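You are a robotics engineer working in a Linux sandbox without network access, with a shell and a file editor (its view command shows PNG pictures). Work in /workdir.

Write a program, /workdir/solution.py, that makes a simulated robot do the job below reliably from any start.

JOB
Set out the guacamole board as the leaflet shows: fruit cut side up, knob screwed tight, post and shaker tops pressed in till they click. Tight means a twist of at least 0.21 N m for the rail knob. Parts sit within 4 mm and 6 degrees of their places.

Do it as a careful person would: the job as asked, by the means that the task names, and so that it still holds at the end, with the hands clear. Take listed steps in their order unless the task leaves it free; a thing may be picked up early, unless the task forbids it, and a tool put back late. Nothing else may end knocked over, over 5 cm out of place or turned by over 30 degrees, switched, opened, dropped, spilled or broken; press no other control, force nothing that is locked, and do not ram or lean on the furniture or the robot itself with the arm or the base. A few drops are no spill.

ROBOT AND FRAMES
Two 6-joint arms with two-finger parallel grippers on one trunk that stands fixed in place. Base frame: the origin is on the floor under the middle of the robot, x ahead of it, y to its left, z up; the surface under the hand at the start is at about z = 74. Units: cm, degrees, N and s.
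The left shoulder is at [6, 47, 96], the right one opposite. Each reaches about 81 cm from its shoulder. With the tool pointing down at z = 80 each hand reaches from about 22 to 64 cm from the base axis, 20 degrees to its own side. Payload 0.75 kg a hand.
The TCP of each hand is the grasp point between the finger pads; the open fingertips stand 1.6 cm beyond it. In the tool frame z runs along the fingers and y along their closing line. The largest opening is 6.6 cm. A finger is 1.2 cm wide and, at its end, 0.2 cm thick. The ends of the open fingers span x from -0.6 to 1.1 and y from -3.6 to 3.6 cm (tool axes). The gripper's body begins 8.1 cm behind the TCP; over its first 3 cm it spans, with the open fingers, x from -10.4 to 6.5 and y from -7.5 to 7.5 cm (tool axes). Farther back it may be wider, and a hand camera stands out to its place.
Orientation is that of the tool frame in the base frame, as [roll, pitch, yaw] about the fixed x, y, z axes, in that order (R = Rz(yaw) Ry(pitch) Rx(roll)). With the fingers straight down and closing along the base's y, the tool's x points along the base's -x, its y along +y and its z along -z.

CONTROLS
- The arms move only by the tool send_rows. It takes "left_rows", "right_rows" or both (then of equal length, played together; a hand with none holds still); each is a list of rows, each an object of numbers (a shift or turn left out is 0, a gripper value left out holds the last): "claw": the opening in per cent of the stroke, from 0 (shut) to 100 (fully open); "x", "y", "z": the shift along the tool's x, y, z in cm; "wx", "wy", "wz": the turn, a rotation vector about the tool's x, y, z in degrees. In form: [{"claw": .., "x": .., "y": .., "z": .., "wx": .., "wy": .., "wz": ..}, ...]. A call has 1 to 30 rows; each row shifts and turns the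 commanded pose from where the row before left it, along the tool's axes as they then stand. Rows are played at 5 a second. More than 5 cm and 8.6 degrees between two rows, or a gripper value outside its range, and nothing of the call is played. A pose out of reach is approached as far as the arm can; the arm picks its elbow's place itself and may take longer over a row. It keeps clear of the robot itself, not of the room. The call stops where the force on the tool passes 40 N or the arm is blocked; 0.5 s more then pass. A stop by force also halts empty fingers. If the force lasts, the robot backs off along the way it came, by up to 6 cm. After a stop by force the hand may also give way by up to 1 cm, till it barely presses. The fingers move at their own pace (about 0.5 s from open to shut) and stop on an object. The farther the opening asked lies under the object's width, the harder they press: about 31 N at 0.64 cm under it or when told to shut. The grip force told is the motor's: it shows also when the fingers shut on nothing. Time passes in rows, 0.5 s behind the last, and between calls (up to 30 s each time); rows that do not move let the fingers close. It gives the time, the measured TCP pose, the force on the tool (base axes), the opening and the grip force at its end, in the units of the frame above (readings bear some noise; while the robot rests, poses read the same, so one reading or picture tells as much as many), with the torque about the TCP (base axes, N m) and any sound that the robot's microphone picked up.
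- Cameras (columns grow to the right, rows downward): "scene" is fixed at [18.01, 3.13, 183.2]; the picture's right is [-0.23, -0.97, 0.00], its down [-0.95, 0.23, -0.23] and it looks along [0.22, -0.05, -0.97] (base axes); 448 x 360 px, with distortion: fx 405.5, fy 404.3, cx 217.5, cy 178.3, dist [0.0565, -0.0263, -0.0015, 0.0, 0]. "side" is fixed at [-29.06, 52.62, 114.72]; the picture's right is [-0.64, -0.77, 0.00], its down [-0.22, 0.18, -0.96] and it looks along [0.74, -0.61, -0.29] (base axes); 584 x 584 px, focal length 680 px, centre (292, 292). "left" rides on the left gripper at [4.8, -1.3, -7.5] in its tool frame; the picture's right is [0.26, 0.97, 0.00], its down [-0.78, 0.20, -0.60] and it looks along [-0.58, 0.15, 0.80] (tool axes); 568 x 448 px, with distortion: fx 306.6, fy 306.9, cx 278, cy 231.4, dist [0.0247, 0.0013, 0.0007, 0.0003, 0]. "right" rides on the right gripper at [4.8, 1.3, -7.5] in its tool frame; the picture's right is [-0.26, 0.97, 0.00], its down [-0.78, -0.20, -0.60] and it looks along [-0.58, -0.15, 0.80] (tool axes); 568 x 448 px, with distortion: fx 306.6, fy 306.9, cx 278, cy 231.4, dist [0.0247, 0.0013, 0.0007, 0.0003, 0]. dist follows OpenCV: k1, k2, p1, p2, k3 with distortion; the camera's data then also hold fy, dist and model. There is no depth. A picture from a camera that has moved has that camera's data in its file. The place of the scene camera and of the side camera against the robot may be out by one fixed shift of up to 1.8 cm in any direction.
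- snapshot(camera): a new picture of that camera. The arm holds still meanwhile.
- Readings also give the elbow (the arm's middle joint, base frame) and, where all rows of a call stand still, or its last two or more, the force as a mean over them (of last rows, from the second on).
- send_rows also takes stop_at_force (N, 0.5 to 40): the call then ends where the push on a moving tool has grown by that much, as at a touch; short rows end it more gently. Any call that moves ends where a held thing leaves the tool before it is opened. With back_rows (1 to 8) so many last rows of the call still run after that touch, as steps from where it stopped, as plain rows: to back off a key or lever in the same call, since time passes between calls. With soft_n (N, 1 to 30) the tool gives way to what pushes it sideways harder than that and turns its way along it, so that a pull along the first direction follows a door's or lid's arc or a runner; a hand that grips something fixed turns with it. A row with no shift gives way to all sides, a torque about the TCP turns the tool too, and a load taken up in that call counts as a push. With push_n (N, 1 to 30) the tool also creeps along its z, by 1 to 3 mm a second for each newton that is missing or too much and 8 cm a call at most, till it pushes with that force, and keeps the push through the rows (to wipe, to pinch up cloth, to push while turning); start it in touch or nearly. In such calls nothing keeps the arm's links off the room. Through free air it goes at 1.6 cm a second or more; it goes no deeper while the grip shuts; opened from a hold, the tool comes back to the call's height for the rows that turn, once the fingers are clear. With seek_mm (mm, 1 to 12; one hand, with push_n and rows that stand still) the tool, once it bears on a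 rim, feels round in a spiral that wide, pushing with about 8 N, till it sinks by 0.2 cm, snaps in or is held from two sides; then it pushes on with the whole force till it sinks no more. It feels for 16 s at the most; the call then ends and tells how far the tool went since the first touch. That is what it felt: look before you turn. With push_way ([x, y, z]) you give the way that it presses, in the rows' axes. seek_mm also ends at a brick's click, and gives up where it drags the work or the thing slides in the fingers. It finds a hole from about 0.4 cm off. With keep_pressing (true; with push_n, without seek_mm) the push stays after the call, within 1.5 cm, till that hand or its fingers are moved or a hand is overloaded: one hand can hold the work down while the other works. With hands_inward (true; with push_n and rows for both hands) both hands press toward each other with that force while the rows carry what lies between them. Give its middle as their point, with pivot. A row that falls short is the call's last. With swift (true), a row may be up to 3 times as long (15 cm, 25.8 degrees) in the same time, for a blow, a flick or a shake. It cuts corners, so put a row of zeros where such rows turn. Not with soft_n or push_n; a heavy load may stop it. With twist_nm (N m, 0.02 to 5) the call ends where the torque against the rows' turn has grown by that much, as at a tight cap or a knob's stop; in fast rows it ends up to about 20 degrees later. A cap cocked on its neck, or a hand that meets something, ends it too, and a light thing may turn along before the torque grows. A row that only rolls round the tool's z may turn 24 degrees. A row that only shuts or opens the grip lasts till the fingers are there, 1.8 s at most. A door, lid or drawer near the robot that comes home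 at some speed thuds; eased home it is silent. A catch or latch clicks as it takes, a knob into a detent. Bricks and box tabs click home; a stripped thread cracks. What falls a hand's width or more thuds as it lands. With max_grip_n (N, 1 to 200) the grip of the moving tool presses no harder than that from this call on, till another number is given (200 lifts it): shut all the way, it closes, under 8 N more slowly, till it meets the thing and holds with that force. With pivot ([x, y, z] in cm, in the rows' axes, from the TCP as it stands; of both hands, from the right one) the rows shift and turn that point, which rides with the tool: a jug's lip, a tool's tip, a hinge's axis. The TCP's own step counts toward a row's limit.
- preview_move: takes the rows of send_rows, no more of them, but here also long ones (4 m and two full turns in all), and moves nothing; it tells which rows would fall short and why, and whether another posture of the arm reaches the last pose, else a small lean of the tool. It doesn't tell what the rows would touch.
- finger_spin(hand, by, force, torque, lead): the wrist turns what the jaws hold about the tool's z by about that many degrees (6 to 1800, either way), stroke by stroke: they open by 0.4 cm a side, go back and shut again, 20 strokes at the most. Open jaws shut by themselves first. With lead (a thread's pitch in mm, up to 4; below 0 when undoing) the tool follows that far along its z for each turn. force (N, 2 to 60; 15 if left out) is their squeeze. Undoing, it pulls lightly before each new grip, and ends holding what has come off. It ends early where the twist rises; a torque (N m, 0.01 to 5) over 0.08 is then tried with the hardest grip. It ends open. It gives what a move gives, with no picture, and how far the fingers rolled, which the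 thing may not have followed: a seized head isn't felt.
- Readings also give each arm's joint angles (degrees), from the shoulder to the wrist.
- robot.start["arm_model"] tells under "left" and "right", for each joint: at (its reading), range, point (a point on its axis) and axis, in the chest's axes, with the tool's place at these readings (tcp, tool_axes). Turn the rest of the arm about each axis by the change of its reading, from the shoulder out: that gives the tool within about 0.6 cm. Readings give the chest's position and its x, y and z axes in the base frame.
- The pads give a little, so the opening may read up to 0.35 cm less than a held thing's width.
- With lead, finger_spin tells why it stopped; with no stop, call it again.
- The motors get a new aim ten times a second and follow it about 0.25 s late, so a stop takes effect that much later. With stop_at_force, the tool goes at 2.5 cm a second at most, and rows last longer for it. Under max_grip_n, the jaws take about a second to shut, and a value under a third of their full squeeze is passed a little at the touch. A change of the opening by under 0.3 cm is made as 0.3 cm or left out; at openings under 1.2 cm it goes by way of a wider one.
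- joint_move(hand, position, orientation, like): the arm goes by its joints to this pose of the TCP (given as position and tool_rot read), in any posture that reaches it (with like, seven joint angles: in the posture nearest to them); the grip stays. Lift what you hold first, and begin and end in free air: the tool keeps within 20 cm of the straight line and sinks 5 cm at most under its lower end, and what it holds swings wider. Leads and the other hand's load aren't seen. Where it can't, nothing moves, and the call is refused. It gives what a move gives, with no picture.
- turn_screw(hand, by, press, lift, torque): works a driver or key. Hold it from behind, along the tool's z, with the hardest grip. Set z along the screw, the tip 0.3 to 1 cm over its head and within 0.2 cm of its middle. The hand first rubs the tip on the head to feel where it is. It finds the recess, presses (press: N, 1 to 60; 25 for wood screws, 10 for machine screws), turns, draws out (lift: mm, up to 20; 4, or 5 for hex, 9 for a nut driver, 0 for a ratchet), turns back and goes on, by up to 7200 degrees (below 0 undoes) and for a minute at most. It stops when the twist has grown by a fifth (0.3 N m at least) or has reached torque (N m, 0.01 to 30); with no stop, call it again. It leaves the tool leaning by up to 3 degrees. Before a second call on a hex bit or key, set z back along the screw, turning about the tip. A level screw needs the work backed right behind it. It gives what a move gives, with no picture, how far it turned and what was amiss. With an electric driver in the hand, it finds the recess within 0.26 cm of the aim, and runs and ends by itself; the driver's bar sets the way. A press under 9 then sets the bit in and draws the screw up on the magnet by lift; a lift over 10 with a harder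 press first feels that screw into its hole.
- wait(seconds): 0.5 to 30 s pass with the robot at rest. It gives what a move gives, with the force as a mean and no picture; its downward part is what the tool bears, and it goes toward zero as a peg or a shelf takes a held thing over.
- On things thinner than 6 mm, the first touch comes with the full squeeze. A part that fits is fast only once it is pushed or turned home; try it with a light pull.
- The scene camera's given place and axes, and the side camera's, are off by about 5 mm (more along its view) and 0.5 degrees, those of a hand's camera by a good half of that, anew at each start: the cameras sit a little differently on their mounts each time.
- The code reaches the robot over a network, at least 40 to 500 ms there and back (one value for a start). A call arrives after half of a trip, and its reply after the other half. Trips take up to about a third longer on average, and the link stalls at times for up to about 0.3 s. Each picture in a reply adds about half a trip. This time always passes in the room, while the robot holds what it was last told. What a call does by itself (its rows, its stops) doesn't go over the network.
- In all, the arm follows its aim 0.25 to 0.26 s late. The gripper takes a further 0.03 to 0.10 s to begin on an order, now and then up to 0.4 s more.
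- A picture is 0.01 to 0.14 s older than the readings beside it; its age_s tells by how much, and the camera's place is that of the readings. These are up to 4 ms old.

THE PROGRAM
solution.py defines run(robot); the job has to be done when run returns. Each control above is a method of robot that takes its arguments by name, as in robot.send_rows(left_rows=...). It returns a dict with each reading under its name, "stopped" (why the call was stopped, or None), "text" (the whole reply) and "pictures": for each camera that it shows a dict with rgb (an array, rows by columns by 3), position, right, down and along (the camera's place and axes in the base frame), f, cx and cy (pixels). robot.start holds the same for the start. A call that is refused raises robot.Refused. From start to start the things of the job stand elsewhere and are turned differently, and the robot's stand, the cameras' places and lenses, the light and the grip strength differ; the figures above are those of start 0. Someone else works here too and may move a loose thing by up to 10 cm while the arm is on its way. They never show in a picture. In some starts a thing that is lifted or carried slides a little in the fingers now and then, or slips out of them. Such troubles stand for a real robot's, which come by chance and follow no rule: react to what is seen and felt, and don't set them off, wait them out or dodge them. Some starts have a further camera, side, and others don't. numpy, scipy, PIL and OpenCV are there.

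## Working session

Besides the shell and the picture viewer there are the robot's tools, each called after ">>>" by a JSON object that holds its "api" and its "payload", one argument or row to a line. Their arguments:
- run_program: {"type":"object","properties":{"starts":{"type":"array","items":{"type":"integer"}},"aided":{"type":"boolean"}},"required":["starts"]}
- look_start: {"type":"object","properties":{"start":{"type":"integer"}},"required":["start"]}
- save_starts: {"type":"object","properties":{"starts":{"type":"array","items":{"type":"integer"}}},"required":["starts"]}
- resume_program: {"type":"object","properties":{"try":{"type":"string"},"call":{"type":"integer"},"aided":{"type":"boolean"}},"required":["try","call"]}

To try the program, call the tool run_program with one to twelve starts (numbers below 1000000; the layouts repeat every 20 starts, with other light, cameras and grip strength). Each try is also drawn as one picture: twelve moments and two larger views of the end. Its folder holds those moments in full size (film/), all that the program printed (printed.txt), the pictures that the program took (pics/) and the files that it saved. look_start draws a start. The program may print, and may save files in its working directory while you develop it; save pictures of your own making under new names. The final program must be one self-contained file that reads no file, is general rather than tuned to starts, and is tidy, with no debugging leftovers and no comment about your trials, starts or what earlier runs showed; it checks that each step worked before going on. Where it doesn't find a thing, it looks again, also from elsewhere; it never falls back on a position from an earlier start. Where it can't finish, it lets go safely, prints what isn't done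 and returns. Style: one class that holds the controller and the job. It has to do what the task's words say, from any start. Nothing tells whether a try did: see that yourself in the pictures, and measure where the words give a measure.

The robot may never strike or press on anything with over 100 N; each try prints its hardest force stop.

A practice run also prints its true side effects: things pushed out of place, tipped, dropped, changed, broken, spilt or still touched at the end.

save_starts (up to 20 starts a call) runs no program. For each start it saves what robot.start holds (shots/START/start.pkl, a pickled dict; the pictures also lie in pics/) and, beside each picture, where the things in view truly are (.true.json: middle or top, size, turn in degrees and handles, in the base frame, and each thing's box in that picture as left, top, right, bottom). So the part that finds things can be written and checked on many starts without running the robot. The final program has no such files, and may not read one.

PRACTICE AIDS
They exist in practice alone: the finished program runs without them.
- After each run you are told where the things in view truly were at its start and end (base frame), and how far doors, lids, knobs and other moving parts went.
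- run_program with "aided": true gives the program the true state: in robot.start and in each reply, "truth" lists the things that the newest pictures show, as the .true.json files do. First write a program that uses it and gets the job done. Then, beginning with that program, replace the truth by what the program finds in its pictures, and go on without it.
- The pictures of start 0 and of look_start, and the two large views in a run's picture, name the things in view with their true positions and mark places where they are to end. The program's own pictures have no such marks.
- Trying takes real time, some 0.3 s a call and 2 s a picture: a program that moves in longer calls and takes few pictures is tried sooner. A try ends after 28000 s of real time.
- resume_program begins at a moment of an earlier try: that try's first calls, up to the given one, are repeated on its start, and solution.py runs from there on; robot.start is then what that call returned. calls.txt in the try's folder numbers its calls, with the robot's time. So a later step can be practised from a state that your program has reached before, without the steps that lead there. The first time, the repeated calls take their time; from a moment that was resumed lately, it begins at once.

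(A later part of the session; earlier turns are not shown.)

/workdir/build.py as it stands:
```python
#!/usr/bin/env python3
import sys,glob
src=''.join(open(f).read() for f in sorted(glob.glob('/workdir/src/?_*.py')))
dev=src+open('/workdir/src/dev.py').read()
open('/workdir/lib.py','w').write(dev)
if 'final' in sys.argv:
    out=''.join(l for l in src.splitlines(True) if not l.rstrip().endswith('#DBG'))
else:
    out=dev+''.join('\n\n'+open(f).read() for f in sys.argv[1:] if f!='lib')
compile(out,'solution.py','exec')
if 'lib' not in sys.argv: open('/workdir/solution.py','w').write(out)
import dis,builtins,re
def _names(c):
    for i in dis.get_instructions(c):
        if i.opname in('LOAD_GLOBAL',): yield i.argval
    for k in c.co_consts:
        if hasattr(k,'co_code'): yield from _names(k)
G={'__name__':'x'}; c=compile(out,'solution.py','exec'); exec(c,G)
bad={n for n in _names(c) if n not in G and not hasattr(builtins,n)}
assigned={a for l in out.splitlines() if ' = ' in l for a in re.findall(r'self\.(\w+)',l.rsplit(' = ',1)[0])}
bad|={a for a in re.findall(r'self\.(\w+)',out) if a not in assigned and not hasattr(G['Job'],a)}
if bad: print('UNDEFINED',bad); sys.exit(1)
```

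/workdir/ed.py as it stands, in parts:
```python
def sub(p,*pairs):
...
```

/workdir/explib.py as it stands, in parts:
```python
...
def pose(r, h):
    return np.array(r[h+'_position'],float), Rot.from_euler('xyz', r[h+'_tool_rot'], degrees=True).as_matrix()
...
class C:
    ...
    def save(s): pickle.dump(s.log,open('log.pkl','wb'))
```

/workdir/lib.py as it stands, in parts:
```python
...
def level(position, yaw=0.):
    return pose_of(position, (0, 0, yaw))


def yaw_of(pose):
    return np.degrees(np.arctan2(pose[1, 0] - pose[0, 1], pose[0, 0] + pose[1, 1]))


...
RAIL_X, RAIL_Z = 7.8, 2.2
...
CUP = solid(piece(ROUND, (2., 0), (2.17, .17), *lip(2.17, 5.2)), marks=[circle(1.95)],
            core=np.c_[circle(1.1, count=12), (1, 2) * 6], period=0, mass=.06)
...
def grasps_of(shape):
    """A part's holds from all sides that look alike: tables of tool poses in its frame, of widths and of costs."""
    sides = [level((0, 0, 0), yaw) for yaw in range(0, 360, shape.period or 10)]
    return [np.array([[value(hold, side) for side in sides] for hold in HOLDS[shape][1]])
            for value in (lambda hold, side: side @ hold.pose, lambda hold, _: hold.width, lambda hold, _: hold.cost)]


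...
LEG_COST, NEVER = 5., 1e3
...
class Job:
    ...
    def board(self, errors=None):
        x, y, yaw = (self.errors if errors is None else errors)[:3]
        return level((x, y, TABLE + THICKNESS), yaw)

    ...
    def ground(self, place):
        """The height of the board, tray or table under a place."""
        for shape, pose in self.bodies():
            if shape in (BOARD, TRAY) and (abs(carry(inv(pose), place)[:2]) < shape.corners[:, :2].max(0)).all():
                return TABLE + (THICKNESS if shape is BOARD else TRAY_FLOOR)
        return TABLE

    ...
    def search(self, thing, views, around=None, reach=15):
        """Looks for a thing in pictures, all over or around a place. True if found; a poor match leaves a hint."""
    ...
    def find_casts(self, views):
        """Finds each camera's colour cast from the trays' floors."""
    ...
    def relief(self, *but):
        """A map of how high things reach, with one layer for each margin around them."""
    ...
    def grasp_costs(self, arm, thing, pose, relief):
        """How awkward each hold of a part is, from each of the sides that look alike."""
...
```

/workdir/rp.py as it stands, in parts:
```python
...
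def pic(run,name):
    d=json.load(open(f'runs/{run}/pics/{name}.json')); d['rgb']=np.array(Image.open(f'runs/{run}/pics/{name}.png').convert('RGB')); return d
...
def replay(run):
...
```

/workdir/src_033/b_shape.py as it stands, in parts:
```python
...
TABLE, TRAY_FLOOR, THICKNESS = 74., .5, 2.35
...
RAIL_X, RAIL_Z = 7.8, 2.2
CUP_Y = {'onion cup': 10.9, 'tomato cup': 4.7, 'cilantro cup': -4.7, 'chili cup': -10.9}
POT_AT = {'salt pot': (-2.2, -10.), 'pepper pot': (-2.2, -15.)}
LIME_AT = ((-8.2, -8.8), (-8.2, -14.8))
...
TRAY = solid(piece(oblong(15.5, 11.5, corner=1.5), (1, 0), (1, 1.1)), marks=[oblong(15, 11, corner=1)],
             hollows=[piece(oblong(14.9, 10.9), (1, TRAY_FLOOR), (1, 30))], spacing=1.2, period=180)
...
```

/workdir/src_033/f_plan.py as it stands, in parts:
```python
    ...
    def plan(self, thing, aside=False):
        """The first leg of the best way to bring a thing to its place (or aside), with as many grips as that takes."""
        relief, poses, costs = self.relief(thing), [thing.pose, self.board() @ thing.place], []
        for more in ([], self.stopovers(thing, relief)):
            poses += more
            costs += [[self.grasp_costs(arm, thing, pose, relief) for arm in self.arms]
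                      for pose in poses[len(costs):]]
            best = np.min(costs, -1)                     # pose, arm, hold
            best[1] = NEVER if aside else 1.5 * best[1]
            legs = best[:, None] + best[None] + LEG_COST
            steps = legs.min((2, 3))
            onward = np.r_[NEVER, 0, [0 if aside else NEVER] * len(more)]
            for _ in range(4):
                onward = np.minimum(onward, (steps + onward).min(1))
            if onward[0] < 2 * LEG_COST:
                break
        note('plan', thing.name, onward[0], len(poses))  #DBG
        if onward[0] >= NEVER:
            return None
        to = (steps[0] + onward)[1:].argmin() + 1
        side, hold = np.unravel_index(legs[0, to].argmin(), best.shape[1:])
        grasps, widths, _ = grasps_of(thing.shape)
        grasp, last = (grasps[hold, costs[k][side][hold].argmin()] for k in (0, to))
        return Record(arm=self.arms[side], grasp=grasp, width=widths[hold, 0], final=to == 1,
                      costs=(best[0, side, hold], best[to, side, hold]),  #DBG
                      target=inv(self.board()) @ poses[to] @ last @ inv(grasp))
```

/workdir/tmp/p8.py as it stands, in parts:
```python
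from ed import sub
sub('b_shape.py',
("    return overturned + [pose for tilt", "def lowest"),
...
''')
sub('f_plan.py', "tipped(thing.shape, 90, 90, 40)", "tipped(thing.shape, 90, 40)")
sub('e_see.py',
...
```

View /workdir/tmp/a.png

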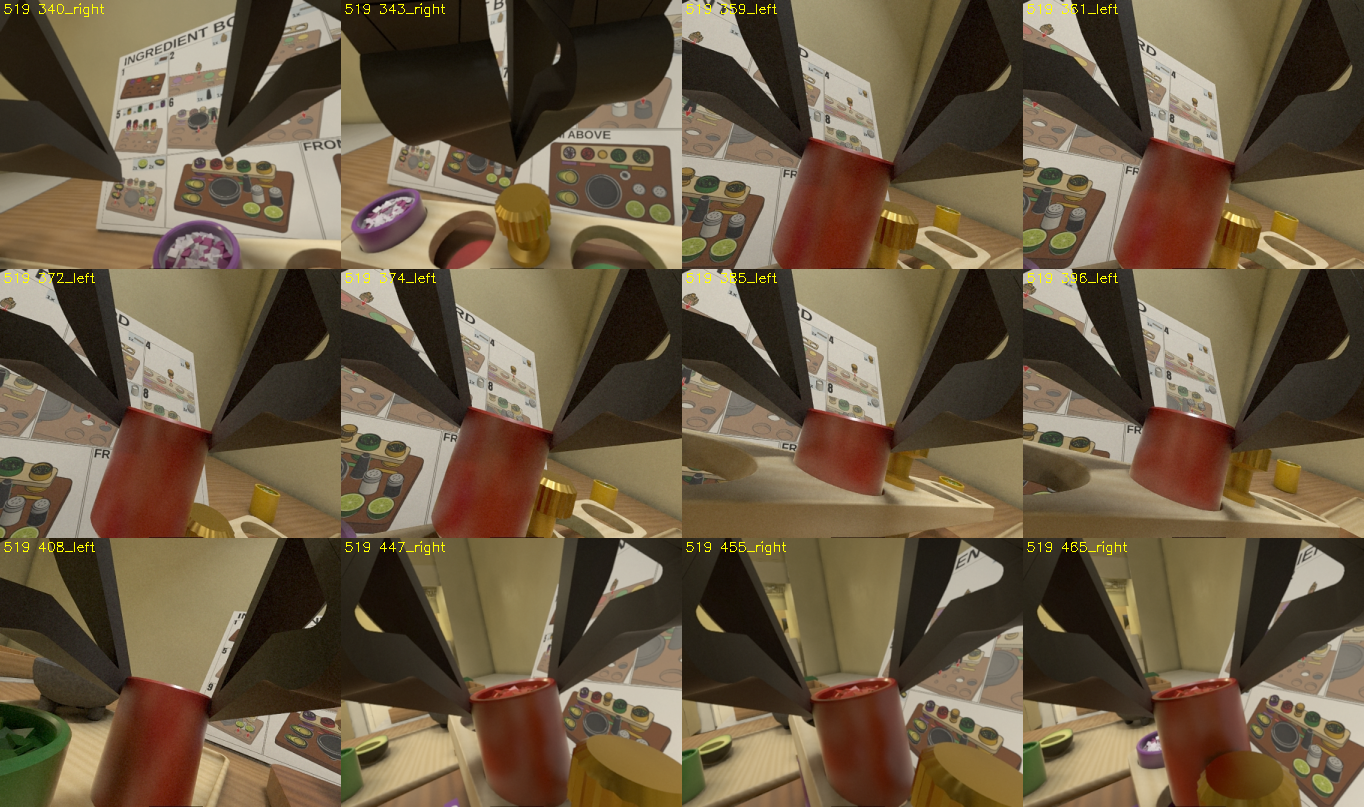

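```bash
cd /workdir && cat > cal/q2.py <<'E'
import glob,re,sys
rows=[]
for f in sorted(glob.glob('runs/02[0-9]_*/out.txt')+glob.glob('runs/03*/out.txt')):
    cur=None
    for l in open(f):
        m=re.search(r'\] LEG (.*) (left|right) (True|False) lean (\S+) \[(.*)\]',l)
        if m or '] DONE' in l:
            if cur: rows.append(cur)
            cur=None
        if m and 'cup' in m[1] and m[3]=='True':
            cur=dict(run=f[5:-8].replace('_start','.'),name=m[1][:3],arm=m[2][0],lean=float(m[4]),cost=float(m[5].split()[1]),tries=0,pop=0,sup=[],ok=None,closed=False,hole=[])
        if cur:
            if 'closed' in l: cur['closed']=True
            if 'stage 2.7' in l: cur['tries']+=1
            if "'pop'" in l: cur['pop']+=1
            v=re.search(r'view \w+ (True|False) q (\S+) seen \S+ sup (\S+)',l)
            if v and cur['closed'] and not cur['tries']: cur['sup'].append(int(float(v[3]))*(1 if v[1]=='True' else -1))
            v=re.search(r' hole (\S+) (\S+)',l)
            if v and not cur['tries']: cur['hole'].append(int(float(v[2]))*(1 if float(v[1])>.5 else -1))
            if 'TROUBLE' in l: cur['ok']=l.split('TROUBLE')[1].strip()[-22:]
rows=[r for r in rows if r['closed'] and r['tries']]
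import collections
for lean in sorted({r['lean'] for r in rows}):
    R=[r for r in rows if r['lean']==lean]
    print(lean,'n',len(R),'multi',sum(r['tries']>1 for r in R),'pop',sum(r['pop']>0 for r in R),'unanch',sum(r['sup'][-1]<=0 for r in R),'medsup',sorted(abs(r['sup'][-1]) for r in R)[len(R)//2],collections.Counter(r['name']+r['arm'] for r in R))
for r in rows:
    if r['tries']>1 or r['lean']>=50: print(r['run'],r['name'],r['arm'],r['lean'],r['cost'],'tries',r['tries'],'pop',r['pop'],r['sup'],r['hole'],r['ok'])
E
python cal/q2.py; sed -n '345,385p' runs/033_start519/calls.txt | tr '\n' ';'
```

```text
-65.0 n 1 multi 0 pop 0 unanch 0 medsup 270 Counter({'chir': 1})
-55.0 n 3 multi 3 pop 2 unanch 0 medsup 186 Counter({'onil': 1, 'cilr': 1, 'toml': 1})
-40.0 n 6 multi 1 pop 4 unanch 0 medsup 175 Counter({'toml': 4, 'onir': 2})
-35.0 n 1 multi 0 pop 0 unanch 0 medsup 123 Counter({'onil': 1})
5.0 n 4 multi 0 pop 3 unanch 0 medsup 82 Counter({'chir': 4})
10.0 n 18 multi 1 pop 14 unanch 0 medsup 77 Counter({'chir': 13, 'cilr': 5})
15.0 n 20 multi 0 pop 14 unanch 0 medsup 75 Counter({'chir': 10, 'cilr': 9, 'onil': 1})
20.0 n 11 multi 1 pop 7 unanch 0 medsup 78 Counter({'cilr': 6, 'chir': 3, 'toml': 1, 'onil': 1})
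25.0 n 1 multi 0 pop 1 unanch 0 medsup 95 Counter({'chir': 1})
30.0 n 18 multi 2 pop 14 unanch 4 medsup 80 Counter({'cilr': 5, 'chir': 4, 'onir': 4, 'onil': 3, 'toml': 1, 'tomr': 1})
35.0 n 19 multi 4 pop 17 unanch 7 medsup 65 Counter({'onir': 8, 'toml': 5, 'cilr': 4, 'chir': 1, 'onil': 1})
40.0 n 32 multi 7 pop 28 unanch 14 medsup 72 Counter({'onir': 14, 'toml': 10, 'cilr': 6, 'chir': 1, 'tomr': 1})
45.0 n 12 multi 5 pop 9 unanch 2 medsup 75 Counter({'toml': 10, 'onir': 2})
50.0 n 3 multi 0 pop 3 unanch 2 medsup 2 Counter({'onir': 2, 'tomr': 1})
55.0 n 1 multi 0 pop 1 unanch 0 medsup 29 Counter({'toml': 1})
60.0 n 1 multi 0 pop 1 unanch 1 medsup 0 Counter({'toml': 1})
65.0 n 1 multi 0 pop 0 unanch 0 medsup 32 Counter({'onil': 1})
70.0 n 1 multi 0 pop 0 unanch 1 medsup 4 Counter({'onil': 1})
020.102 oni l 30.0 1.41 tries 2 pop 2 [41] [136] None
020.106 tom l -40.0 4.24 tries 4 pop 2 [175] [145] None
020.106 oni l -55.0 4.74 tries 4 pop 1 [51] [120] nion cup did not go in
020.106 oni l 65.0 6.2 tries 1 pop 0 [32] [69] None
020.106 oni l 70.0 8.59 tries 1 pop 0 [22, 0, -4] [57, 36, 41] None
020.107 tom l 40.0 2.21 tries 3 pop 0 [100] [87] None
020.108 cil r 40.0 1.63 tries 2 pop 1 [81] [82] None
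020.113 cil r 35.0 1.25 tries 4 pop 1 [94] [64] None
020.116 tom l 40.0 2.29 tries 2 pop 0 [111] [80] None
020.116 chi r 10.0 0.18 tries 2 pop 0 [66] [93] None
020.119 oni r 50.0 4.98 tries 1 pop 1 [-3, -2] [44, 25] None
020.119 tom r 50.0 11.89 tries 1 pop 1 [18] [40] None
022.145 tom l 45.0 5.05 tries 4 pop 1 [42] [139] None
022.146 oni l 35.0 1.28 tries 2 pop 1 [41] [165] None
022.146 cil r -55.0 26.72 tries 2 pop 2 [186] [119] None
022.151 tom l 45.0 4.8 tries 2 pop 1 [115] [119] None
022.155 tom l 40.0 3.1 tries 2 pop 1 [72] [128] None
022.157 tom l 35.0 1.31 tries 2 pop 1 [108] [104] None
022.158 tom l 45.0 4.39 tries 2 pop 1 [112] [122] None
029.325 tom l 45.0 5.07 tries 4 pop 1 [56] [145] mato cup did not go in
029.326 oni l 30.0 1.37 tries 4 pop 1 [52] [148] nion cup did not go in
029.326 tom l -55.0 8.35 tries 2 pop 0 [250] [154] None
029.328 oni r 40.0 1.79 tries 2 pop 1 [-4] [39] None
029.330 tom l 45.0 4.21 tries 4 pop 1 [116] [109] None
029.330 cil r 40.0 1.7 tries 2 pop 1 [68] [70] None
029.334 tom l 55.0 7.24 tries 1 pop 1 [29] [142] None
029.337 tom l 35.0 1.32 tries 2 pop 1 [120] [124] None
029.339 oni r 50.0 5.1 tries 1 pop 1 [-1] [27] None
029.339 tom l 60.0 13.19 tries 1 pop 1 [-8, 0] [119, 105] None
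029.375 tom l 40.0 3.14 tries 2 pop 1 [75] [124] None
029.375 cil r 20.0 0.65 tries 2 pop 1 [81] [74] None
345 584.2 s send_rows;346 584.3 s snapshot;347 586.0 s send_rows;348 586.1 s snapshot;349 587.7 s send_rows;350 589.1 s send_rows;351 590.7 s send_rows;352 592.2 s send_rows;353 593.4 s send_rows;354 594.6 s send_rows;355 596.1 s send_rows;356 596.2 s snapshot;357 597.7 s send_rows;358 599.1 s send_rows;359 600.5 s send_rows;360 602.0 s send_rows;361 603.4 s send_rows;362 605.0 s send_rows;363 605.8 s send_rows;364 606.7 s joint_move;365 607.9 s send_rows;366 609.1 s send_rows;367 613.8 s send_rows;368 613.9 s snapshot;369 615.5 s send_rows;370 615.6 s snapshot;371 617.1 s send_rows;372 618.5 s send_rows;373 620.4 s send_rows;374 621.2 s send_rows;375 622.7 s send_rows;376 626.7 s send_rows;377 626.9 s snapshot;378 629.0 s send_rows;379 629.1 s snapshot;380 631.0 s send_rows;381 631.0 s snapshot;382 635.0 s send_rows;383 635.1 s snapshot;384 639.3 s send_rows;385 639.4 s snapshot;
```

```bash
cd /workdir && for r in 022_start145 029_start325 029_start330 022_start151; do echo == $r; awk '/LEG tomato cup left True/{p=1} p&&/DONE|TROUBLE/{print;exit} p' runs/$r/out.txt | grep -E 'stage|TRUTH|hole|EXTRA|square|TROUBLE|STOP' | sed -e 's/board \[.*//' -e 's/  */ /g' -e 's/ [0-9]*s\]/]/' | cut -c1-110 | head -24; done; sed -n '/def lower/,/def press/p' src/d_ctl.py
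```

```text
== 022_start145
[306] hole 0.91 139.01 [ 0.03 -0. -0.04] 0.17 True
[306] TRUTH cup rail [7.72 0.04 2.85] foot 2.25 yaw 180.00 tilt 0 
[310] stage 2.70 [ 0.13 -0.18 3.53 -0.23 1.45 -2.38]
[311] TRUTH tomato cup [8.15 4.59 6.05] foot 3.35 yaw 64.00 tilt 2 
[311] TRUTH cup rail [7.72 0.04 2.85] foot 2.15 yaw 180.00 tilt 0 
[313] hole 0.94 137.92 [ 0.03 -0.02 -0.04] 0.18 True
[313] TRUTH cup rail [7.72 0.04 2.85] foot 2.25 yaw 180.00 tilt 0 
[320] EXTRA send_rows {'heard': 'pop'} ([-0.01, -0.01, 0.0], [-0.3, -0.5, -0.8])
[320] stage 2.70 [-0.07 0.15 2.61 2.52 2.45 -5.42]
[321] stage 1.50 [ 0.25 -0.18 2.19 2.51 2.14 -5.78]
[322] TRUTH tomato cup [8.26 4.5 4.65] foot 1.85 yaw 63.00 tilt 4 
[322] TRUTH cup rail [ 7.93 -0.04 2.95] foot 1.85 yaw 177.00 tilt 3 
[324] hole 0.92 117.61 [ 0.06 -0.07 -0.11] -3.61 True
[324] TRUTH cup rail [7.72 0.04 2.95] foot 2.25 yaw 177.00 tilt 0 
[326] hole 0.90 138.24 [ 0.02 -0.01 -0.07] -3.47 True
[326] TRUTH cup rail [7.72 0.04 2.95] foot 2.35 yaw 177.00 tilt 0 
[333] EXTRA send_rows {'left hand out of reach, approached as far as the arm can': 'row 1 (row 1: joint 2 at i
[333] STOPPED None
[334] stage 2.70 [ 0.45 -0.33 4.88 2.33 1.2 -8.75]
[335] TRUTH tomato cup [8.46 4.42 7.35] foot 4.55 yaw 61.00 tilt 3 
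[335] TRUTH cup rail [7.81 0.15 2.95] foot 2.15 yaw 179.00 tilt 1 
[337] hole 0.94 122.04 [ 0.04 0.03 -0.07] -1.38 True
[337] TRUTH cup rail [7.81 0.15 2.95] foot 2.15 yaw 179.00 tilt 1 
[339] hole 0.91 126.07 [ 0.05 -0.05 -0.07] -1.37 True
== 029_start325
[297] hole 0.92 145.63 [ 0.03 0.06 -0.01] 0.01 True
[297] TRUTH cup rail [7.82 0.03 2.85] foot 2.25 yaw 180.00 tilt 0 
[303] stage 2.70 [ 0.12 -0.09 3.23 0.12 1.62 -1.22]
[304] TRUTH tomato cup [7.96 4.55 5.85] foot 3.15 yaw 64.00 tilt 2 
[304] TRUTH cup rail [7.82 0.03 2.85] foot 2.15 yaw 180.00 tilt 0 
[306] hole 0.91 140.33 [ 0.04 0.02 -0.02] -0.05 True
[306] TRUTH cup rail [7.82 0.03 2.85] foot 2.25 yaw 180.00 tilt 0 
[309] stage 2.70 [ 0.15 -0.15 3.41 1.1 2.96 -1.48]
[310] TRUTH tomato cup [8.17 4.47 5.95] foot 3.15 yaw 62.00 tilt 4 
[310] TRUTH cup rail [7.82 0.03 2.85] foot 2.15 yaw 180.00 tilt 0 
[312] hole 0.92 135.87 [ 0.03 0.03 -0.03] -0.02 True
[312] TRUTH cup rail [7.82 0.03 2.85] foot 2.25 yaw 180.00 tilt 0 
[314] hole 0.92 132.01 [ 0.03 0.04 -0.02] 0.05 True
[314] TRUTH cup rail [7.82 0.03 2.85] foot 2.25 yaw 180.00 tilt 0 
[317] stage 2.70 [ 0.23 -0.27 3.44 -0.13 1.5 -2.48]
[318] TRUTH tomato cup [8.07 4.46 6.05] foot 3.35 yaw 61.00 tilt 3 
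[318] TRUTH cup rail [7.82 0.03 2.85] foot 2.15 yaw 180.00 tilt 0 
[320] hole 0.91 119.76 [ 0.03 -0.03 -0.05] 0.01 True
[320] TRUTH cup rail [7.82 0.03 2.85] foot 2.25 yaw 180.00 tilt 0 
[322] hole 0.91 133.50 [ 0.03 0.02 -0.03] 0.03 True
[322] TRUTH cup rail [7.82 0.03 2.85] foot 2.25 yaw 180.00 tilt 0 
[324] stage 2.70 [-0.11 0.02 2.67 0.26 1.51 -2.91]
[325] EXTRA send_rows {'heard': 'pop'} ([0.15, 0.11, -0.02], [-1.6, 1.8, -0.7])
[325] stage 1.50 [ 0.33 -0.14 2.25 -0.12 0.63 -3.11]
== 029_start330
[276] hole 0.93 109.45 [ 0. -0.04 -0.06] -0.62 True
[276] TRUTH cup rail [ 7.72 -0.1 2.85] foot 2.25 yaw -1.00 tilt 0 
[280] stage 2.70 [ 0.01 -0.18 3.26 0.71 1.48 -1.76]
[281] TRUTH tomato cup [7.93 4.4 5.85] foot 3.15 yaw 41.00 tilt 2 
[281] TRUTH cup rail [ 7.72 -0.1 2.85] foot 2.15 yaw -1.00 tilt 0 
[283] hole 0.94 119.89 [-0. -0.05 -0.05] -0.64 True
[283] TRUTH cup rail [ 7.72 -0.1 2.85] foot 2.25 yaw -1.00 tilt 0 
[285] hole 0.94 111.68 [ 0. -0.02 -0.05] -0.61 True
[285] TRUTH cup rail [ 7.72 -0.1 2.85] foot 2.25 yaw -1.00 tilt 0 
[286] stage 2.70 [ 0.03 -0.21 3.27 0.58 -0.9 -3.09]
[287] TRUTH tomato cup [7.92 4.3 5.85] foot 3.25 yaw 41.00 tilt 1 
[287] TRUTH cup rail [ 7.72 -0.1 2.85] foot 2.15 yaw -1.00 tilt 0 
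[289] hole 0.93 112.04 [-0.01 -0.01 -0.04] -0.58 True
[289] TRUTH cup rail [ 7.72 -0.1 2.85] foot 2.25 yaw -1.00 tilt 0 
[297] stage 2.70 [ 0.17 -0.44 3.45 0.45 0.34 -5.62]
[298] TRUTH tomato cup [8.19 3.98 6.05] foot 3.35 yaw 39.00 tilt 1 
[298] TRUTH cup rail [ 7.72 -0.1 2.85] foot 2.15 yaw -1.00 tilt 0 
[300] hole 0.91 113.42 [-0. -0.06 -0.06] -0.61 True
[300] TRUTH cup rail [ 7.72 -0.1 2.85] foot 2.25 yaw -1.00 tilt 0 
[302] hole 0.92 105.25 [-0. -0.02 -0.04] -0.59 True
[302] TRUTH cup rail [ 7.72 -0.1 2.85] foot 2.25 yaw -1.00 tilt 0 
[309] stage 2.70 [-0.1 0.02 2.41 -0.59 0.59 -7.5 ]
[310] EXTRA send_rows {'heard': 'pop'} ([0.1, 0.09, -0.01], [-3.7, 5.5, 0.5])
[310] stage 1.50 [ 0.16 -0.23 1.94 -0.99 0.07 -7.72]
== 022_start151
[288] hole 0.92 119.79 [ 0.03 -0.04 -0.06] -0.60 True
[288] TRUTH cup rail [ 7.81 -0.05 2.85] foot 2.25 yaw -1.00 tilt 0 
[291] stage 2.70 [ 0.17 -0.05 2.65 0.81 -0.18 0.01]
[292] stage 1.50 [ 0.27 -0.11 2.25 0.69 -0.4 0.23]
[293] TRUTH tomato cup [7.86 4.55 4.85] foot 2.15 yaw 252.00 tilt 2 
[293] TRUTH cup rail [ 7.81 -0.05 2.85] foot 2.25 yaw -1.00 tilt 0 
[295] hole 0.94 121.79 [ 0.03 -0.03 -0.04] -0.63 True
[295] TRUTH cup rail [ 7.81 -0.05 2.85] foot 2.25 yaw -1.00 tilt 0 
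[298] EXTRA send_rows {'heard': 'pop'} ([0.05, 0.01, -0.02], [2.4, -2.3, -2.7])
[302] stage 2.70 [ 0.12 0.06 2.47 2.1 -0.51 0.38]
[303] stage 1.50 [ 0.12 0.1 0.92 1.98 -0.54 0.57]
[304] stage 0.25 [ 0.09 0.07 0.68 1.92 -0.65 0.62]
[305] hole 0.88 61.35 [ 0.06 -0.03 -0.21] -0.35 True
[305] TRUTH cup rail [ 7.81 -0.05 2.75] foot 2.15 yaw 0.00 tilt 0 
[305] square 0.09 [-0.19 0.25 0.87 1.43 -0.95 0.45]
[305] TRUTH tomato cup [7.75 4.65 3.45] foot 0.75 yaw 252.00 tilt 1 
[309] TRUTH tomato cup [7.75 4.76 2.55] foot -0.05 yaw 252.00 tilt 0 
    def lower(self, arm, point, height):
        """Lowers a point of the tool to a height by the shoulder alone, since the other joints then stay put."""
        joints, place = joints_of(arm.side, arm.read), carry(self.tool(arm), point)
        turn = np.degrees(max(place[2] - height, 0) / norm((place - SHOULDER[arm.side])[:2]))
        arm.heading = np.eye(6)[1]
        first = joints + self.lead(arm, joints, arm.heading)
        self.send(arm, [chain(arm.side, first + angle * arm.heading)[0]
                        for angle in np.linspace(0, turn, 3 + int(turn / .6))])

    def press(self, arm, force):
```

```bash
cd /workdir && cat > cal/q3.py <<'E'
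import glob,re,sys,numpy as np
np.set_printoptions(precision=2,suppress=True)
CY={'oni':10.9,'tom':4.7,'cil':-4.7,'chi':-10.9}
arr=lambda s:np.array(s.replace(',',' ').split(),float)
rows=[]
for f in sorted(glob.glob('runs/02[0-9]_*/out.txt')+glob.glob('runs/03*/out.txt')):
    cur=None; B=None; t=None
    for l in open(f):
        b=re.search(r'board \[(.*)\] (\S+)$',l)
        if b and 'TRUTH' in l: B=arr(b[1]),float(b[2])+90
        m=re.search(r'\] LEG (.*) (left|right) (True|False) lean (\S+) \[(.*)\]',l)
        if m or '] DONE' in l: cur=None; t=None
        if m and 'cup' in m[1] and m[3]=='True':
            cur=dict(run=f[5:-8].replace('_start','.'),name=m[1][:3],arm=m[2][0],lean=float(m[4]),k=0)
        if not cur or B is None: continue
        h=re.search(r' hole (\S+) (\S+) \[(.*)\] (\S+) (\w+)',l)
        if h: o=arr(h[3]); cur['hs']=np.array([o[0]-np.radians(float(h[4]))*CY[cur['name']],o[1]])
        h=re.search(r'settle \[(.*)\]',l)
        if h: cur['miss']=arr(h[1])
        s=re.search(r'stage (\S+) \[(.*)\]',l)
        if s:
            if s[1]=='2.70':
                a=np.radians(B[1]); R=np.array([[np.cos(a),-np.sin(a)],[np.sin(a),np.cos(a)]])
                d=np.array([7.8,CY[cur['name']]])-(np.array([6,47 if cur['arm']=='l' else -47])-B[0][:2])@R; r=np.linalg.norm(d); d/=r
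                t=dict(cur,st=[],truth=None,M=np.array([d,[-d[1],d[0]]]),r=r); rows.append(t); cur['k']+=1
            if t: t['st'].append(arr(s[2]))
        s=re.search(r'TRUTH \w+ cup \[(.*?)\] foot (\S+) yaw \S+ tilt (\d+)',l)
        if s and t and t['truth'] is None: t['truth']=arr(s[1])-(7.8,CY[t['name']],2.6); t['tilt']=int(s[3])
for key in ('onil','toml','onir','tomr','cilr','chir'):
    R=[t for t in rows if t['name']+t['arm']==key and t['lean']>0 and t['k']<2]
    ok=[t for t in R if len(t['st'])>1]
    print(key,len(R),'fail1',sum(len(t['st'])==1 for t in R),'fail2',sum(len(t['st'])==2 for t in R),'believed in hole (rad,tan)',np.mean([t['M']@(t['st'][0][:2]-t['hs']) for t in ok],0),np.std([t['M']@(t['st'][0][:2]-t['hs']) for t in ok],0),'z',np.mean([t['st'][0][2] for t in ok]).round(2))
    for t in R:
        if len(t['st'])<3: print('   ',t['run'],t['k'],'lean',t['lean'],'r %.0f'%t['r'],'stage',len(t['st']),'bel',*[np.r_[t['M']@(s[:2]-t['hs']),s[2]] for s in t['st']],'true',t['M']@(t['truth'][:2]-t['hs']),t['tilt'],'miss',t['miss'])
E
python cal/q3.py
```

```text
onil 11 fail1 1 fail2 4 believed in hole (rad,tan) [-0.09  0.06] [0.25 0.16] z 2.68
    020.102 0 lean 30.0 r 69 stage 2 bel [0.28 0.16 2.85] [ 0.43 -0.22  2.34] true [ 0.86 -0.22] 1 miss [0.05 0.12]
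    020.102 1 lean 30.0 r 69 stage 2 bel [-0.26 -0.17  3.07] [-0.48 -0.21  0.51] true [-0.22 -0.09] 4 miss [ 0.36 -0.26]
    022.146 0 lean 35.0 r 68 stage 1 bel [0.02 0.04 3.11] true [ 0.07 -0.03] 1 miss [-0.04  0.05]
    029.326 0 lean 30.0 r 68 stage 2 bel [0.11 0.22 2.77] [0.36 0.49 2.36] true [0.16 0.39] 3 miss [ 0.02 -0.  ]
    029.326 1 lean 30.0 r 68 stage 2 bel [ 0.19 -0.07  2.74] [ 0.26 -0.07  2.67] true [ 0.16 -0.1 ] 1 miss [0.09 0.01]
toml 40 fail1 12 fail2 3 believed in hole (rad,tan) [-0.1   0.01] [0.14 0.09] z 2.73
    020.107 0 lean 40.0 r 71 stage 1 bel [0.07 0.02 3.14] true [-0.11  0.01] 0 miss [0.03 0.04]
    020.107 1 lean 40.0 r 71 stage 1 bel [0.05 0.07 3.2 ] true [-0.18  0.11] 2 miss [-0.02 -0.03]
    020.116 0 lean 40.0 r 71 stage 1 bel [-0.19  0.21  3.18] true [-0.17  0.07] 3 miss [-0.12  0.15]
    022.145 0 lean 45.0 r 73 stage 1 bel [ 0.2  -0.06  3.53] true [0.33 0.13] 2 miss [0.01 0.07]
    022.145 1 lean 45.0 r 73 stage 2 bel [-0.18  0.07  2.61] [0.28 0.03 2.19] true [0.46 0.15] 4 miss [-0.06  0.1 ]
    022.151 0 lean 45.0 r 73 stage 2 bel [0.07 0.05 2.65] [0.19 0.08 2.25] true [ 0.06 -0.09] 2 miss [-0.04  0.  ]
    022.155 0 lean 40.0 r 72 stage 1 bel [-0.06 -0.02  3.19] true [-0.22 -0.07] 1 miss [ 0.01 -0.05]
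    022.157 0 lean 35.0 r 69 stage 1 bel [-0.02 -0.08  3.26] true [-0.16  0.06] 1 miss [ 0.02 -0.2 ]
    022.158 0 lean 45.0 r 73 stage 1 bel [-0.01  0.12  3.17] true [-0.22  0.02] 2 miss [-0.1  0.1]
    029.325 0 lean 45.0 r 73 stage 1 bel [ 0.17 -0.06  3.23] true [ 0.24 -0.07] 2 miss [0.05 0.01]
    029.325 1 lean 45.0 r 73 stage 1 bel [ 0.19 -0.06  3.41] true [0.41 0.02] 4 miss [ 0.02 -0.  ]
    029.330 0 lean 45.0 r 73 stage 1 bel [ 0.09 -0.12  3.26] true [ 0.25 -0.1 ] 2 miss [-0. -0.]
    029.330 1 lean 45.0 r 73 stage 1 bel [ 0.14 -0.13  3.27] true [ 0.34 -0.18] 1 miss [-0.    0.02]
    029.337 0 lean 35.0 r 69 stage 1 bel [0.01 0.08 3.21] true [-0.16 -0.12] 1 miss [-0.02 -0.05]
    029.375 0 lean 40.0 r 72 stage 2 bel [-0.11 -0.07  2.82] [0.16 0.05 2.17] true [-0.36  0.09] 3 miss [-0.   -0.05]Traceback (most recent call last):
  File "/workdir/cal/q3.py", line 32, in <module>
    print(key,len(R),'fail1',sum(len(t['st'])==1 for t in R),'fail2',sum(len(t['st'])==2 for t in R),'believed in hole (rad,tan)',np.mean([t['M']@(t['st'][0][:2]-t['hs']) for t in ok],0),np.std([t['M']@(t['st'][0][:2]-t['hs']) for t in ok],0),'z',np.mean([t['st'][0][2] for t in ok]).round(2))
                                                                                                                                                                  ~^^^^^^
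KeyError: 'hs'
```

```bash
cd /workdir && ./build.py lib && cat > cal/q4.py <<'E'
from rp import *
lib.note=lambda *a:0
for run in sys.argv[1:]:
    j,V=replay(run)
    j.search(j.things[0],V)
    for t in j.steps[:3]: t.pose=j.board()@t.place
    j.knob.pose=j.board()@level((RAIL_X,0,3.4))
    oni,tom,cil,chi=j.steps[3:7]
    G=grasps_of(CUP)[0]; lean=np.degrees(np.arcsin(-G[:,0,2,0]))
    print(run,j.board()[:3,3],yaw_of(j.board()))
    for t,present in ((tom,[oni]),(tom,[]),(oni,[]),(oni,[tom]),(cil,[oni,tom]),(chi,[oni,tom,cil])):
        for o in j.steps[3:7]: o.pose=j.board()@o.place if o in present else None
        rel=j.relief(t); s=f'{t.name[:3]} with {[o.name[:3] for o in present]}'
        for a in j.arms:
            c=j.grasp_costs(a,t,j.board()@t.place,rel).min(1)
            s+=f'  {a.side[0]}: '+' '.join(f'{L}:{min(c[abs(lean-L)<1]):.1f}' for L in range(25,71,5) if min(c[abs(lean-L)<1])<25)
        print(s)
E
./py cal/q4.py 033_start519 033_start511 033_start507 2>&1 | grep -v '^\['
```

```text
033_start519 [54.95 -8.9  76.35] 4.0239093444444
tom with ['oni']  l:   r: 50:17.2 55:8.3 60:20.1
tom with []  l: 60:4.3 70:7.6  r: 50:17.2 55:8.3 60:20.1
oni with []  l: 40:1.3 45:2.3 50:2.6 55:3.1 60:3.7 65:4.3 70:4.9  r: 50:3.5 55:3.7 60:4.2 65:4.7 70:5.5
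oni with ['tom']  l: 40:1.4 45:2.3 50:2.6 55:3.1 60:3.7 65:4.3 70:4.9  r: 50:13.3 55:9.7
cil with ['oni', 'tom']  l:   r: 25:1.7 30:1.0 35:1.0 40:1.2 45:2.4 50:2.8 55:3.2 60:3.6 65:5.1 70:6.3
chi with ['oni', 'tom', 'cil']  l:   r: 25:0.6 30:0.6 35:0.8 40:1.0 45:2.4 50:2.8 55:3.2 60:3.6 65:4.0 70:4.4
033_start511 [49.24 -9.63 76.35] -1.8029293176993042
tom with ['oni']  l: 45:3.2 50:3.2 55:3.7 60:5.7 65:19.1  r: 25:1.8 30:1.3 35:1.5 40:1.6 45:2.8 50:3.0 55:3.4 60:16.9
tom with []  l: 45:3.1 50:3.0 55:3.2 60:3.7 65:9.1 70:9.7  r: 25:1.8 30:1.3 35:1.5 40:1.6 45:2.8 50:3.0 55:3.4 60:16.9
oni with []  l: 30:1.2 35:0.9 40:0.9 45:2.3 50:2.7 55:3.2 60:3.7 65:4.2 70:4.7  r: 35:1.2 40:1.1 45:2.3 50:2.8 55:3.2 60:3.7 65:4.2 70:4.8
oni with ['tom']  l: 30:1.5 35:0.9 40:1.0 45:2.3 50:2.7 55:3.2 60:3.7 65:4.2 70:4.7  r: 35:1.3 40:1.3 45:2.6 50:3.1 55:4.1
cil with ['oni', 'tom']  l:   r: 25:0.4 30:0.6 35:0.8 40:1.1 45:2.5 50:2.8 55:3.2 60:3.7 65:6.2 70:7.7
chi with ['oni', 'tom', 'cil']  l:   r: 25:0.4 30:0.6 35:0.9 40:1.2 45:2.5 50:2.8 55:3.1 60:3.5 65:3.8 70:4.2
033_start507 [52.82 -2.44 76.35] -0.8160828104850718
tom with ['oni']  l: 35:3.0 40:1.5 45:2.6 50:2.9 55:3.7 60:5.5 65:18.0  r: 60:20.2
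tom with []  l: 35:3.0 40:1.5 45:2.5 50:2.8 55:3.2 60:3.7 65:5.7 70:7.0  r: 60:20.2
oni with []  l: 25:1.1 30:0.7 35:0.7 40:0.9 45:2.3 50:2.7 55:3.2 60:3.6 65:4.1 70:4.6  r: 
oni with ['tom']  l: 25:1.5 30:0.7 35:0.8 40:0.9 45:2.3 50:2.7 55:3.2 60:3.6 65:4.1 70:4.6  r: 
cil with ['oni', 'tom']  l:   r: 30:0.9 35:0.9 40:1.1 45:2.3 50:2.8 55:3.2 60:3.8 65:5.9 70:7.2
chi with ['oni', 'tom', 'cil']  l:   r: 25:0.5 30:0.6 35:0.7 40:1.0 45:2.4 50:2.8 55:3.2 60:3.6 65:4.0 70:4.4
```

```bash
cd /workdir && python - <<'E'
import glob,re,collections
hi=[];so=collections.Counter()
for f in sorted(glob.glob('runs/022_*/out.txt')+glob.glob('runs/029*/out.txt')):
    L=open(f).read().splitlines()
    for i,l in enumerate(L):
        m=re.search(r'\] LEG (.*) (left|right) (True|False) lean (\S+) \[(.*)\]',l)
        if m and max(map(float,m[5].split()))>6.5: hi.append(f"{f[14:17]} {m[1][:7]} {m[2][0]} {m[3][0]} {float(m[4]):.0f} {[round(float(x)) for x in m[5].split()]}")
        m=re.search(r'SET (.*) False (True|False)',l)
        if m:
            t=re.search(r'TRUTH .*? \[(.*?)\]',L[i+1])
            if t: x,y,z=map(float,t[1].split()); so[(m[1][:6],'front' if x<-13 else (round(x),round(y)))]+=1
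print('; '.join(hi)); print(so)
E
sed -n '/def seat_cup/,/def set_down/p' src/g_hand.py | head -3; ls shots/0/pics; ls tmp | head -40 | tr '\n' ' '
```

```text
146 cilantr r T -55 [3, 27]; 326 tomato  l T -55 [4, 8]; 334 tomato  l T 55 [4, 7]; 339 post l F 70 [9, 9]; 339 tomato  l T 60 [5, 13]
Counter({('cilant', 'front'): 18, ('post', (-9, 4)): 9, ('post', (-5, 6)): 8, ('onion ', 'front'): 3, ('post', (-9, 5)): 3, ('tomato', 'front'): 2, ('cilant', (-9, 5)): 1, ('post', (-9, 7)): 1, ('onion ', (-9, 4)): 1, ('post', (-10, 7)): 1, ('post', (-5, 7)): 1})
    def seat_cup(self, arm, target, aside):
        """The same for a cup, which goes down in stages since the rail tips under it, and draws the rail straight."""
        cup, rim = arm.held, arm.held.entries[0]
000_left.json
000_left.png
000_left.true.json
000_right.json
000_right.png
000_right.true.json
000_scene.json
000_scene.png
000_scene.true.json
000_side.json
000_side.png
000_side.true.json
b.png c1.py e.py e1.py f.py f2.py lay m1.py m2.py o1 o1.txt o2 o2.txt p1.py p2.py p3.py p4.py p5.py p6.py p7.py p8.py rect.py sc0.png sc12.png sc18.png sc6.png t.py v.py 
```

```bash
cd /workdir && cat > cal/q5.py <<'E'
from rp import *
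im=pic('033_start519','340_right')['rgb'][::-1,::-1]
Image.fromarray(cv2.resize(np.ascontiguousarray(im[90:300,160:400]),None,fx=3,fy=3,interpolation=cv2.INTER_CUBIC)).save('tmp/a.png')
E
./py cal/q5.py
```

```text
(no output)
```

View /workdir/tmp/a.png

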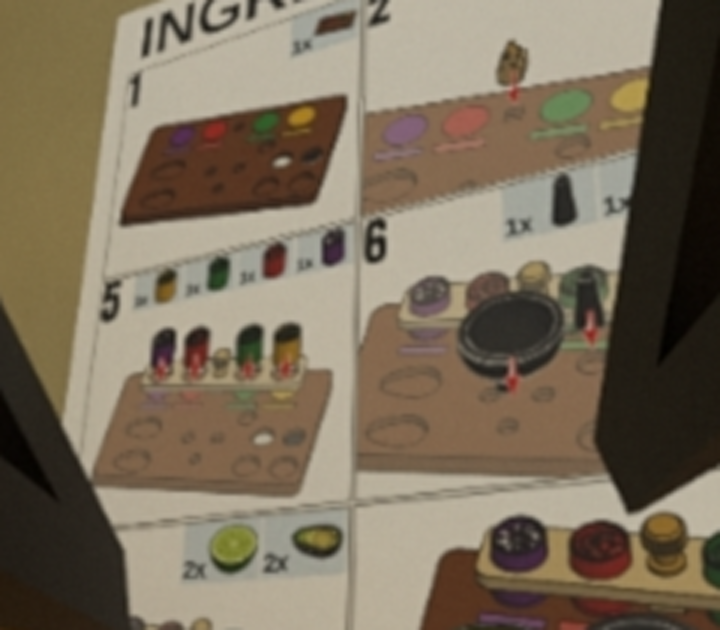

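```bash
cd /workdir && python - <<'E'
from ed import sub
sub('b_shape.py',
'''CUP_Y = {'onion cup': 10.9, 'tomato cup': 4.7, 'cilantro cup': -4.7, 'chili cup': -10.9}
''','''CUP_Y = {'tomato cup': 4.7, 'onion cup': 10.9, 'cilantro cup': -4.7, 'chili cup': -10.9}    # from the knob outward
''')
sub('f_plan.py',
'''            best[1] = NEVER if aside else 1.5 * best[1]
''','''            best[1] = NEVER if aside else 1.5 * best[1]
            # A new grip is best taken on the board, far from the table's edge; what has to wait is best off the board.
            best[2:] += np.reshape([(self.ground(pose[:3, 3]) == TABLE) != aside for pose in more], (-1, 1, 1))
''')
E
./build.py lib; cat > cal/q6.py <<'E'
from rp import *
lib.note=lambda *a:0
for run in sys.argv[1:]:
    j,V=replay(run)
    for t in j.things:
        if j.search(t,V) and t.shape is TRAY: j.find_casts(V)
    j.rail_home=j.rail.pose
    for t in j.steps[:3]: t.pose=j.board()@t.place
    j.knob.pose=j.board()@level((RAIL_X,0,3.4)); s=run[-3:]
    for t in j.steps[3:7]:
        s+=' | '+t.name[:3]
        for k in range(4):
            leg=j.plan(t); t.pose=j.board()@leg.target
            s+=f" {leg.arm.side[0]}{np.degrees(np.arcsin(-leg.grasp[2,0])):.0f}({leg.costs[0]:.1f},{leg.costs[1]:.1f})"+('' if leg.final else '@%.0f,%.0f'%tuple(leg.target[:2,3]))
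            if leg.final: break
    print(s,flush=True)
E
(./py cal/q6.py 033_start{500,501,503,507,508,509,511,513,516,519} > tmp/o1.txt 2>&1 &  ./py cal/q6.py 030_start{402,404,405,406,410,412,414,415,417,418} > tmp/o2.txt 2>&1; wait); cat tmp/o1.txt tmp/o2.txt
```

```text
Still running in the background as job /tmp/bash_jobs.1000/fd3a6bcc5133 (pid 14349).
```

```bash
cd /workdir && cat tmp/o1.txt tmp/o2.txt; top -bn1 | head -12
```

```text
500 | tom l40(1.3,3.0) | oni r40(1.3,2.3) | cil l15(0.2,0.3)@-9,4 r15(0.1,0.5) | chi r10(0.1,0.2)
501 | tom l20(0.5,0.6) | oni r35(1.1,1.7) | cil l0(0.0,0.1)@-9,4 r10(0.1,0.3) | chi r10(0.2,0.2)
503 | tom l35(1.1,1.4) | oni r15(0.2,0.1)@-9,4 l20(0.2,0.8) | cil l5(0.0,0.2)@-9,4 r20(0.2,0.6) | chi r15(0.3,0.3)
507 | tom l40(1.3,2.3) | oni r20(0.4,0.2)@-9,-4 l30(0.5,1.1) | cil l10(0.1,0.2)@-9,4 r30(0.5,1.4) | chi r20(0.3,0.7)
508 | tom l40(1.3,2.4) | oni r40(1.3,2.2) | cil l15(0.2,0.3)@-9,4 r15(0.1,0.6) | chi r10(0.1,0.3)
509 | tom l35(1.1,1.8) | oni r40(1.2,2.2) | cil l10(0.1,0.2)@-9,4 r15(0.1,0.5) | chi r5(0.0,0.3)
511 | tom l45(2.6,4.7) | oni r35(1.1,2.0) | cil r35(1.7,1.2) | chi r10(0.3,0.2)
513 | tom l40(1.3,2.6) | oni r40(1.2,2.7) | cil r35(1.7,1.1) | chi r10(0.1,0.2)
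516 | tom l40(1.3,2.3) | oni r40(1.0,2.2) | cil l10(0.1,0.2)@-9,4 r15(0.1,0.4) | chi r10(0.1,0.2)
402 | tom l-40(1.1,4.2) | oni r5(0.1,0.1)@-9,-4 l35(0.8,1.3) | cil l15(0.2,0.3)@-5,6 r35(0.7,1.7) | chi r35(1.1,1.1)
404 | tom l35(1.1,1.5) | oni r40(1.2,2.0) | cil l10(0.1,0.2)@-9,4 r15(0.1,0.5) | chi r10(0.1,0.2)
405 | tom l45(2.6,4.8) | oni r40(1.3,2.0) | cil l15(0.2,0.3)@-9,4 r10(0.1,0.4) | chi r15(0.4,0.2)
406 | tom l-40(1.1,4.4) | oni r5(0.1,0.1)@-9,-4 l35(0.8,1.4) | cil l15(0.2,0.3)@-5,6 r35(0.6,1.6) | chi r30(0.9,0.9)
410 | tom l-40(1.1,4.0) | oni r30(0.6,1.3) | cil r40(1.7,1.7) | chi r20(0.7,0.4)
412 | tom l30(0.9,1.0) | oni r5(0.0,0.0)@-9,-4 l20(0.3,0.5) | cil l5(0.0,0.1)@-9,4 r25(0.3,0.8) | chi r15(0.4,0.4)
414 | tom l55(3.2,5.9) | oni r45(2.5,5.2) | cil l20(0.3,0.5)@-9,4 r25(0.3,0.9) | chi r15(0.2,0.5)
415 | tom l40(1.3,3.6) | oni r40(1.3,3.2) | cil l15(0.2,0.3)@-9,4 r20(0.2,0.7) | chi r15(0.3,0.4)
417 | tom l35(1.1,1.3) | oni r30(0.6,1.2) | cil r35(1.8,1.3) | chi r5(0.0,0.1)
418 | tom l45(2.6,4.2) | oni r35(0.9,1.9) | cil l20(0.5,0.4)@-9,4 r15(0.1,0.5) | chi r10(0.1,0.3)
top - 03:47:59 up 18:46,  0 users,  load average: 1.29, 1.68, 1.10
Tasks: 84 total, 3 running, 81 sleep, 0 d-sleep, 0 stopped, 0 zombie
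%Cpu(s): 51.2 us,  2.4 sy,  0.0 ni, 39.0 id,  0.0 wa,  0.0 hi,  0.0 si,  7.3 st 
MiB Mem :   3984.7 total,   2965.8 free,    748.8 used,    545.3 buff/cache     
MiB Swap:      0.0 total,      0.0 free,      0.0 used.   3235.9 avail Mem 

  PID USER      PR  NI    VIRT    RES    SHR S  %CPU  %MEM     TIME+ COMMAND
14357 agent     20   0  865048 402412  51596 R  99.0   9.9   9:34.82 python3.13
  440 root      20   0   41952  23740   5092 S   9.9   0.6  13:32.42 python3.13
    1 root      10 -10   67868  14928   9968 S   0.0   0.4   5:49.57 process_a+
    2 root      20   0       0      0      0 S   0.0   0.0   0:00.01 kthreadd
    3 root      20   0       0      0      0 S   0.0   0.0   0:00.00 pool_work+
```

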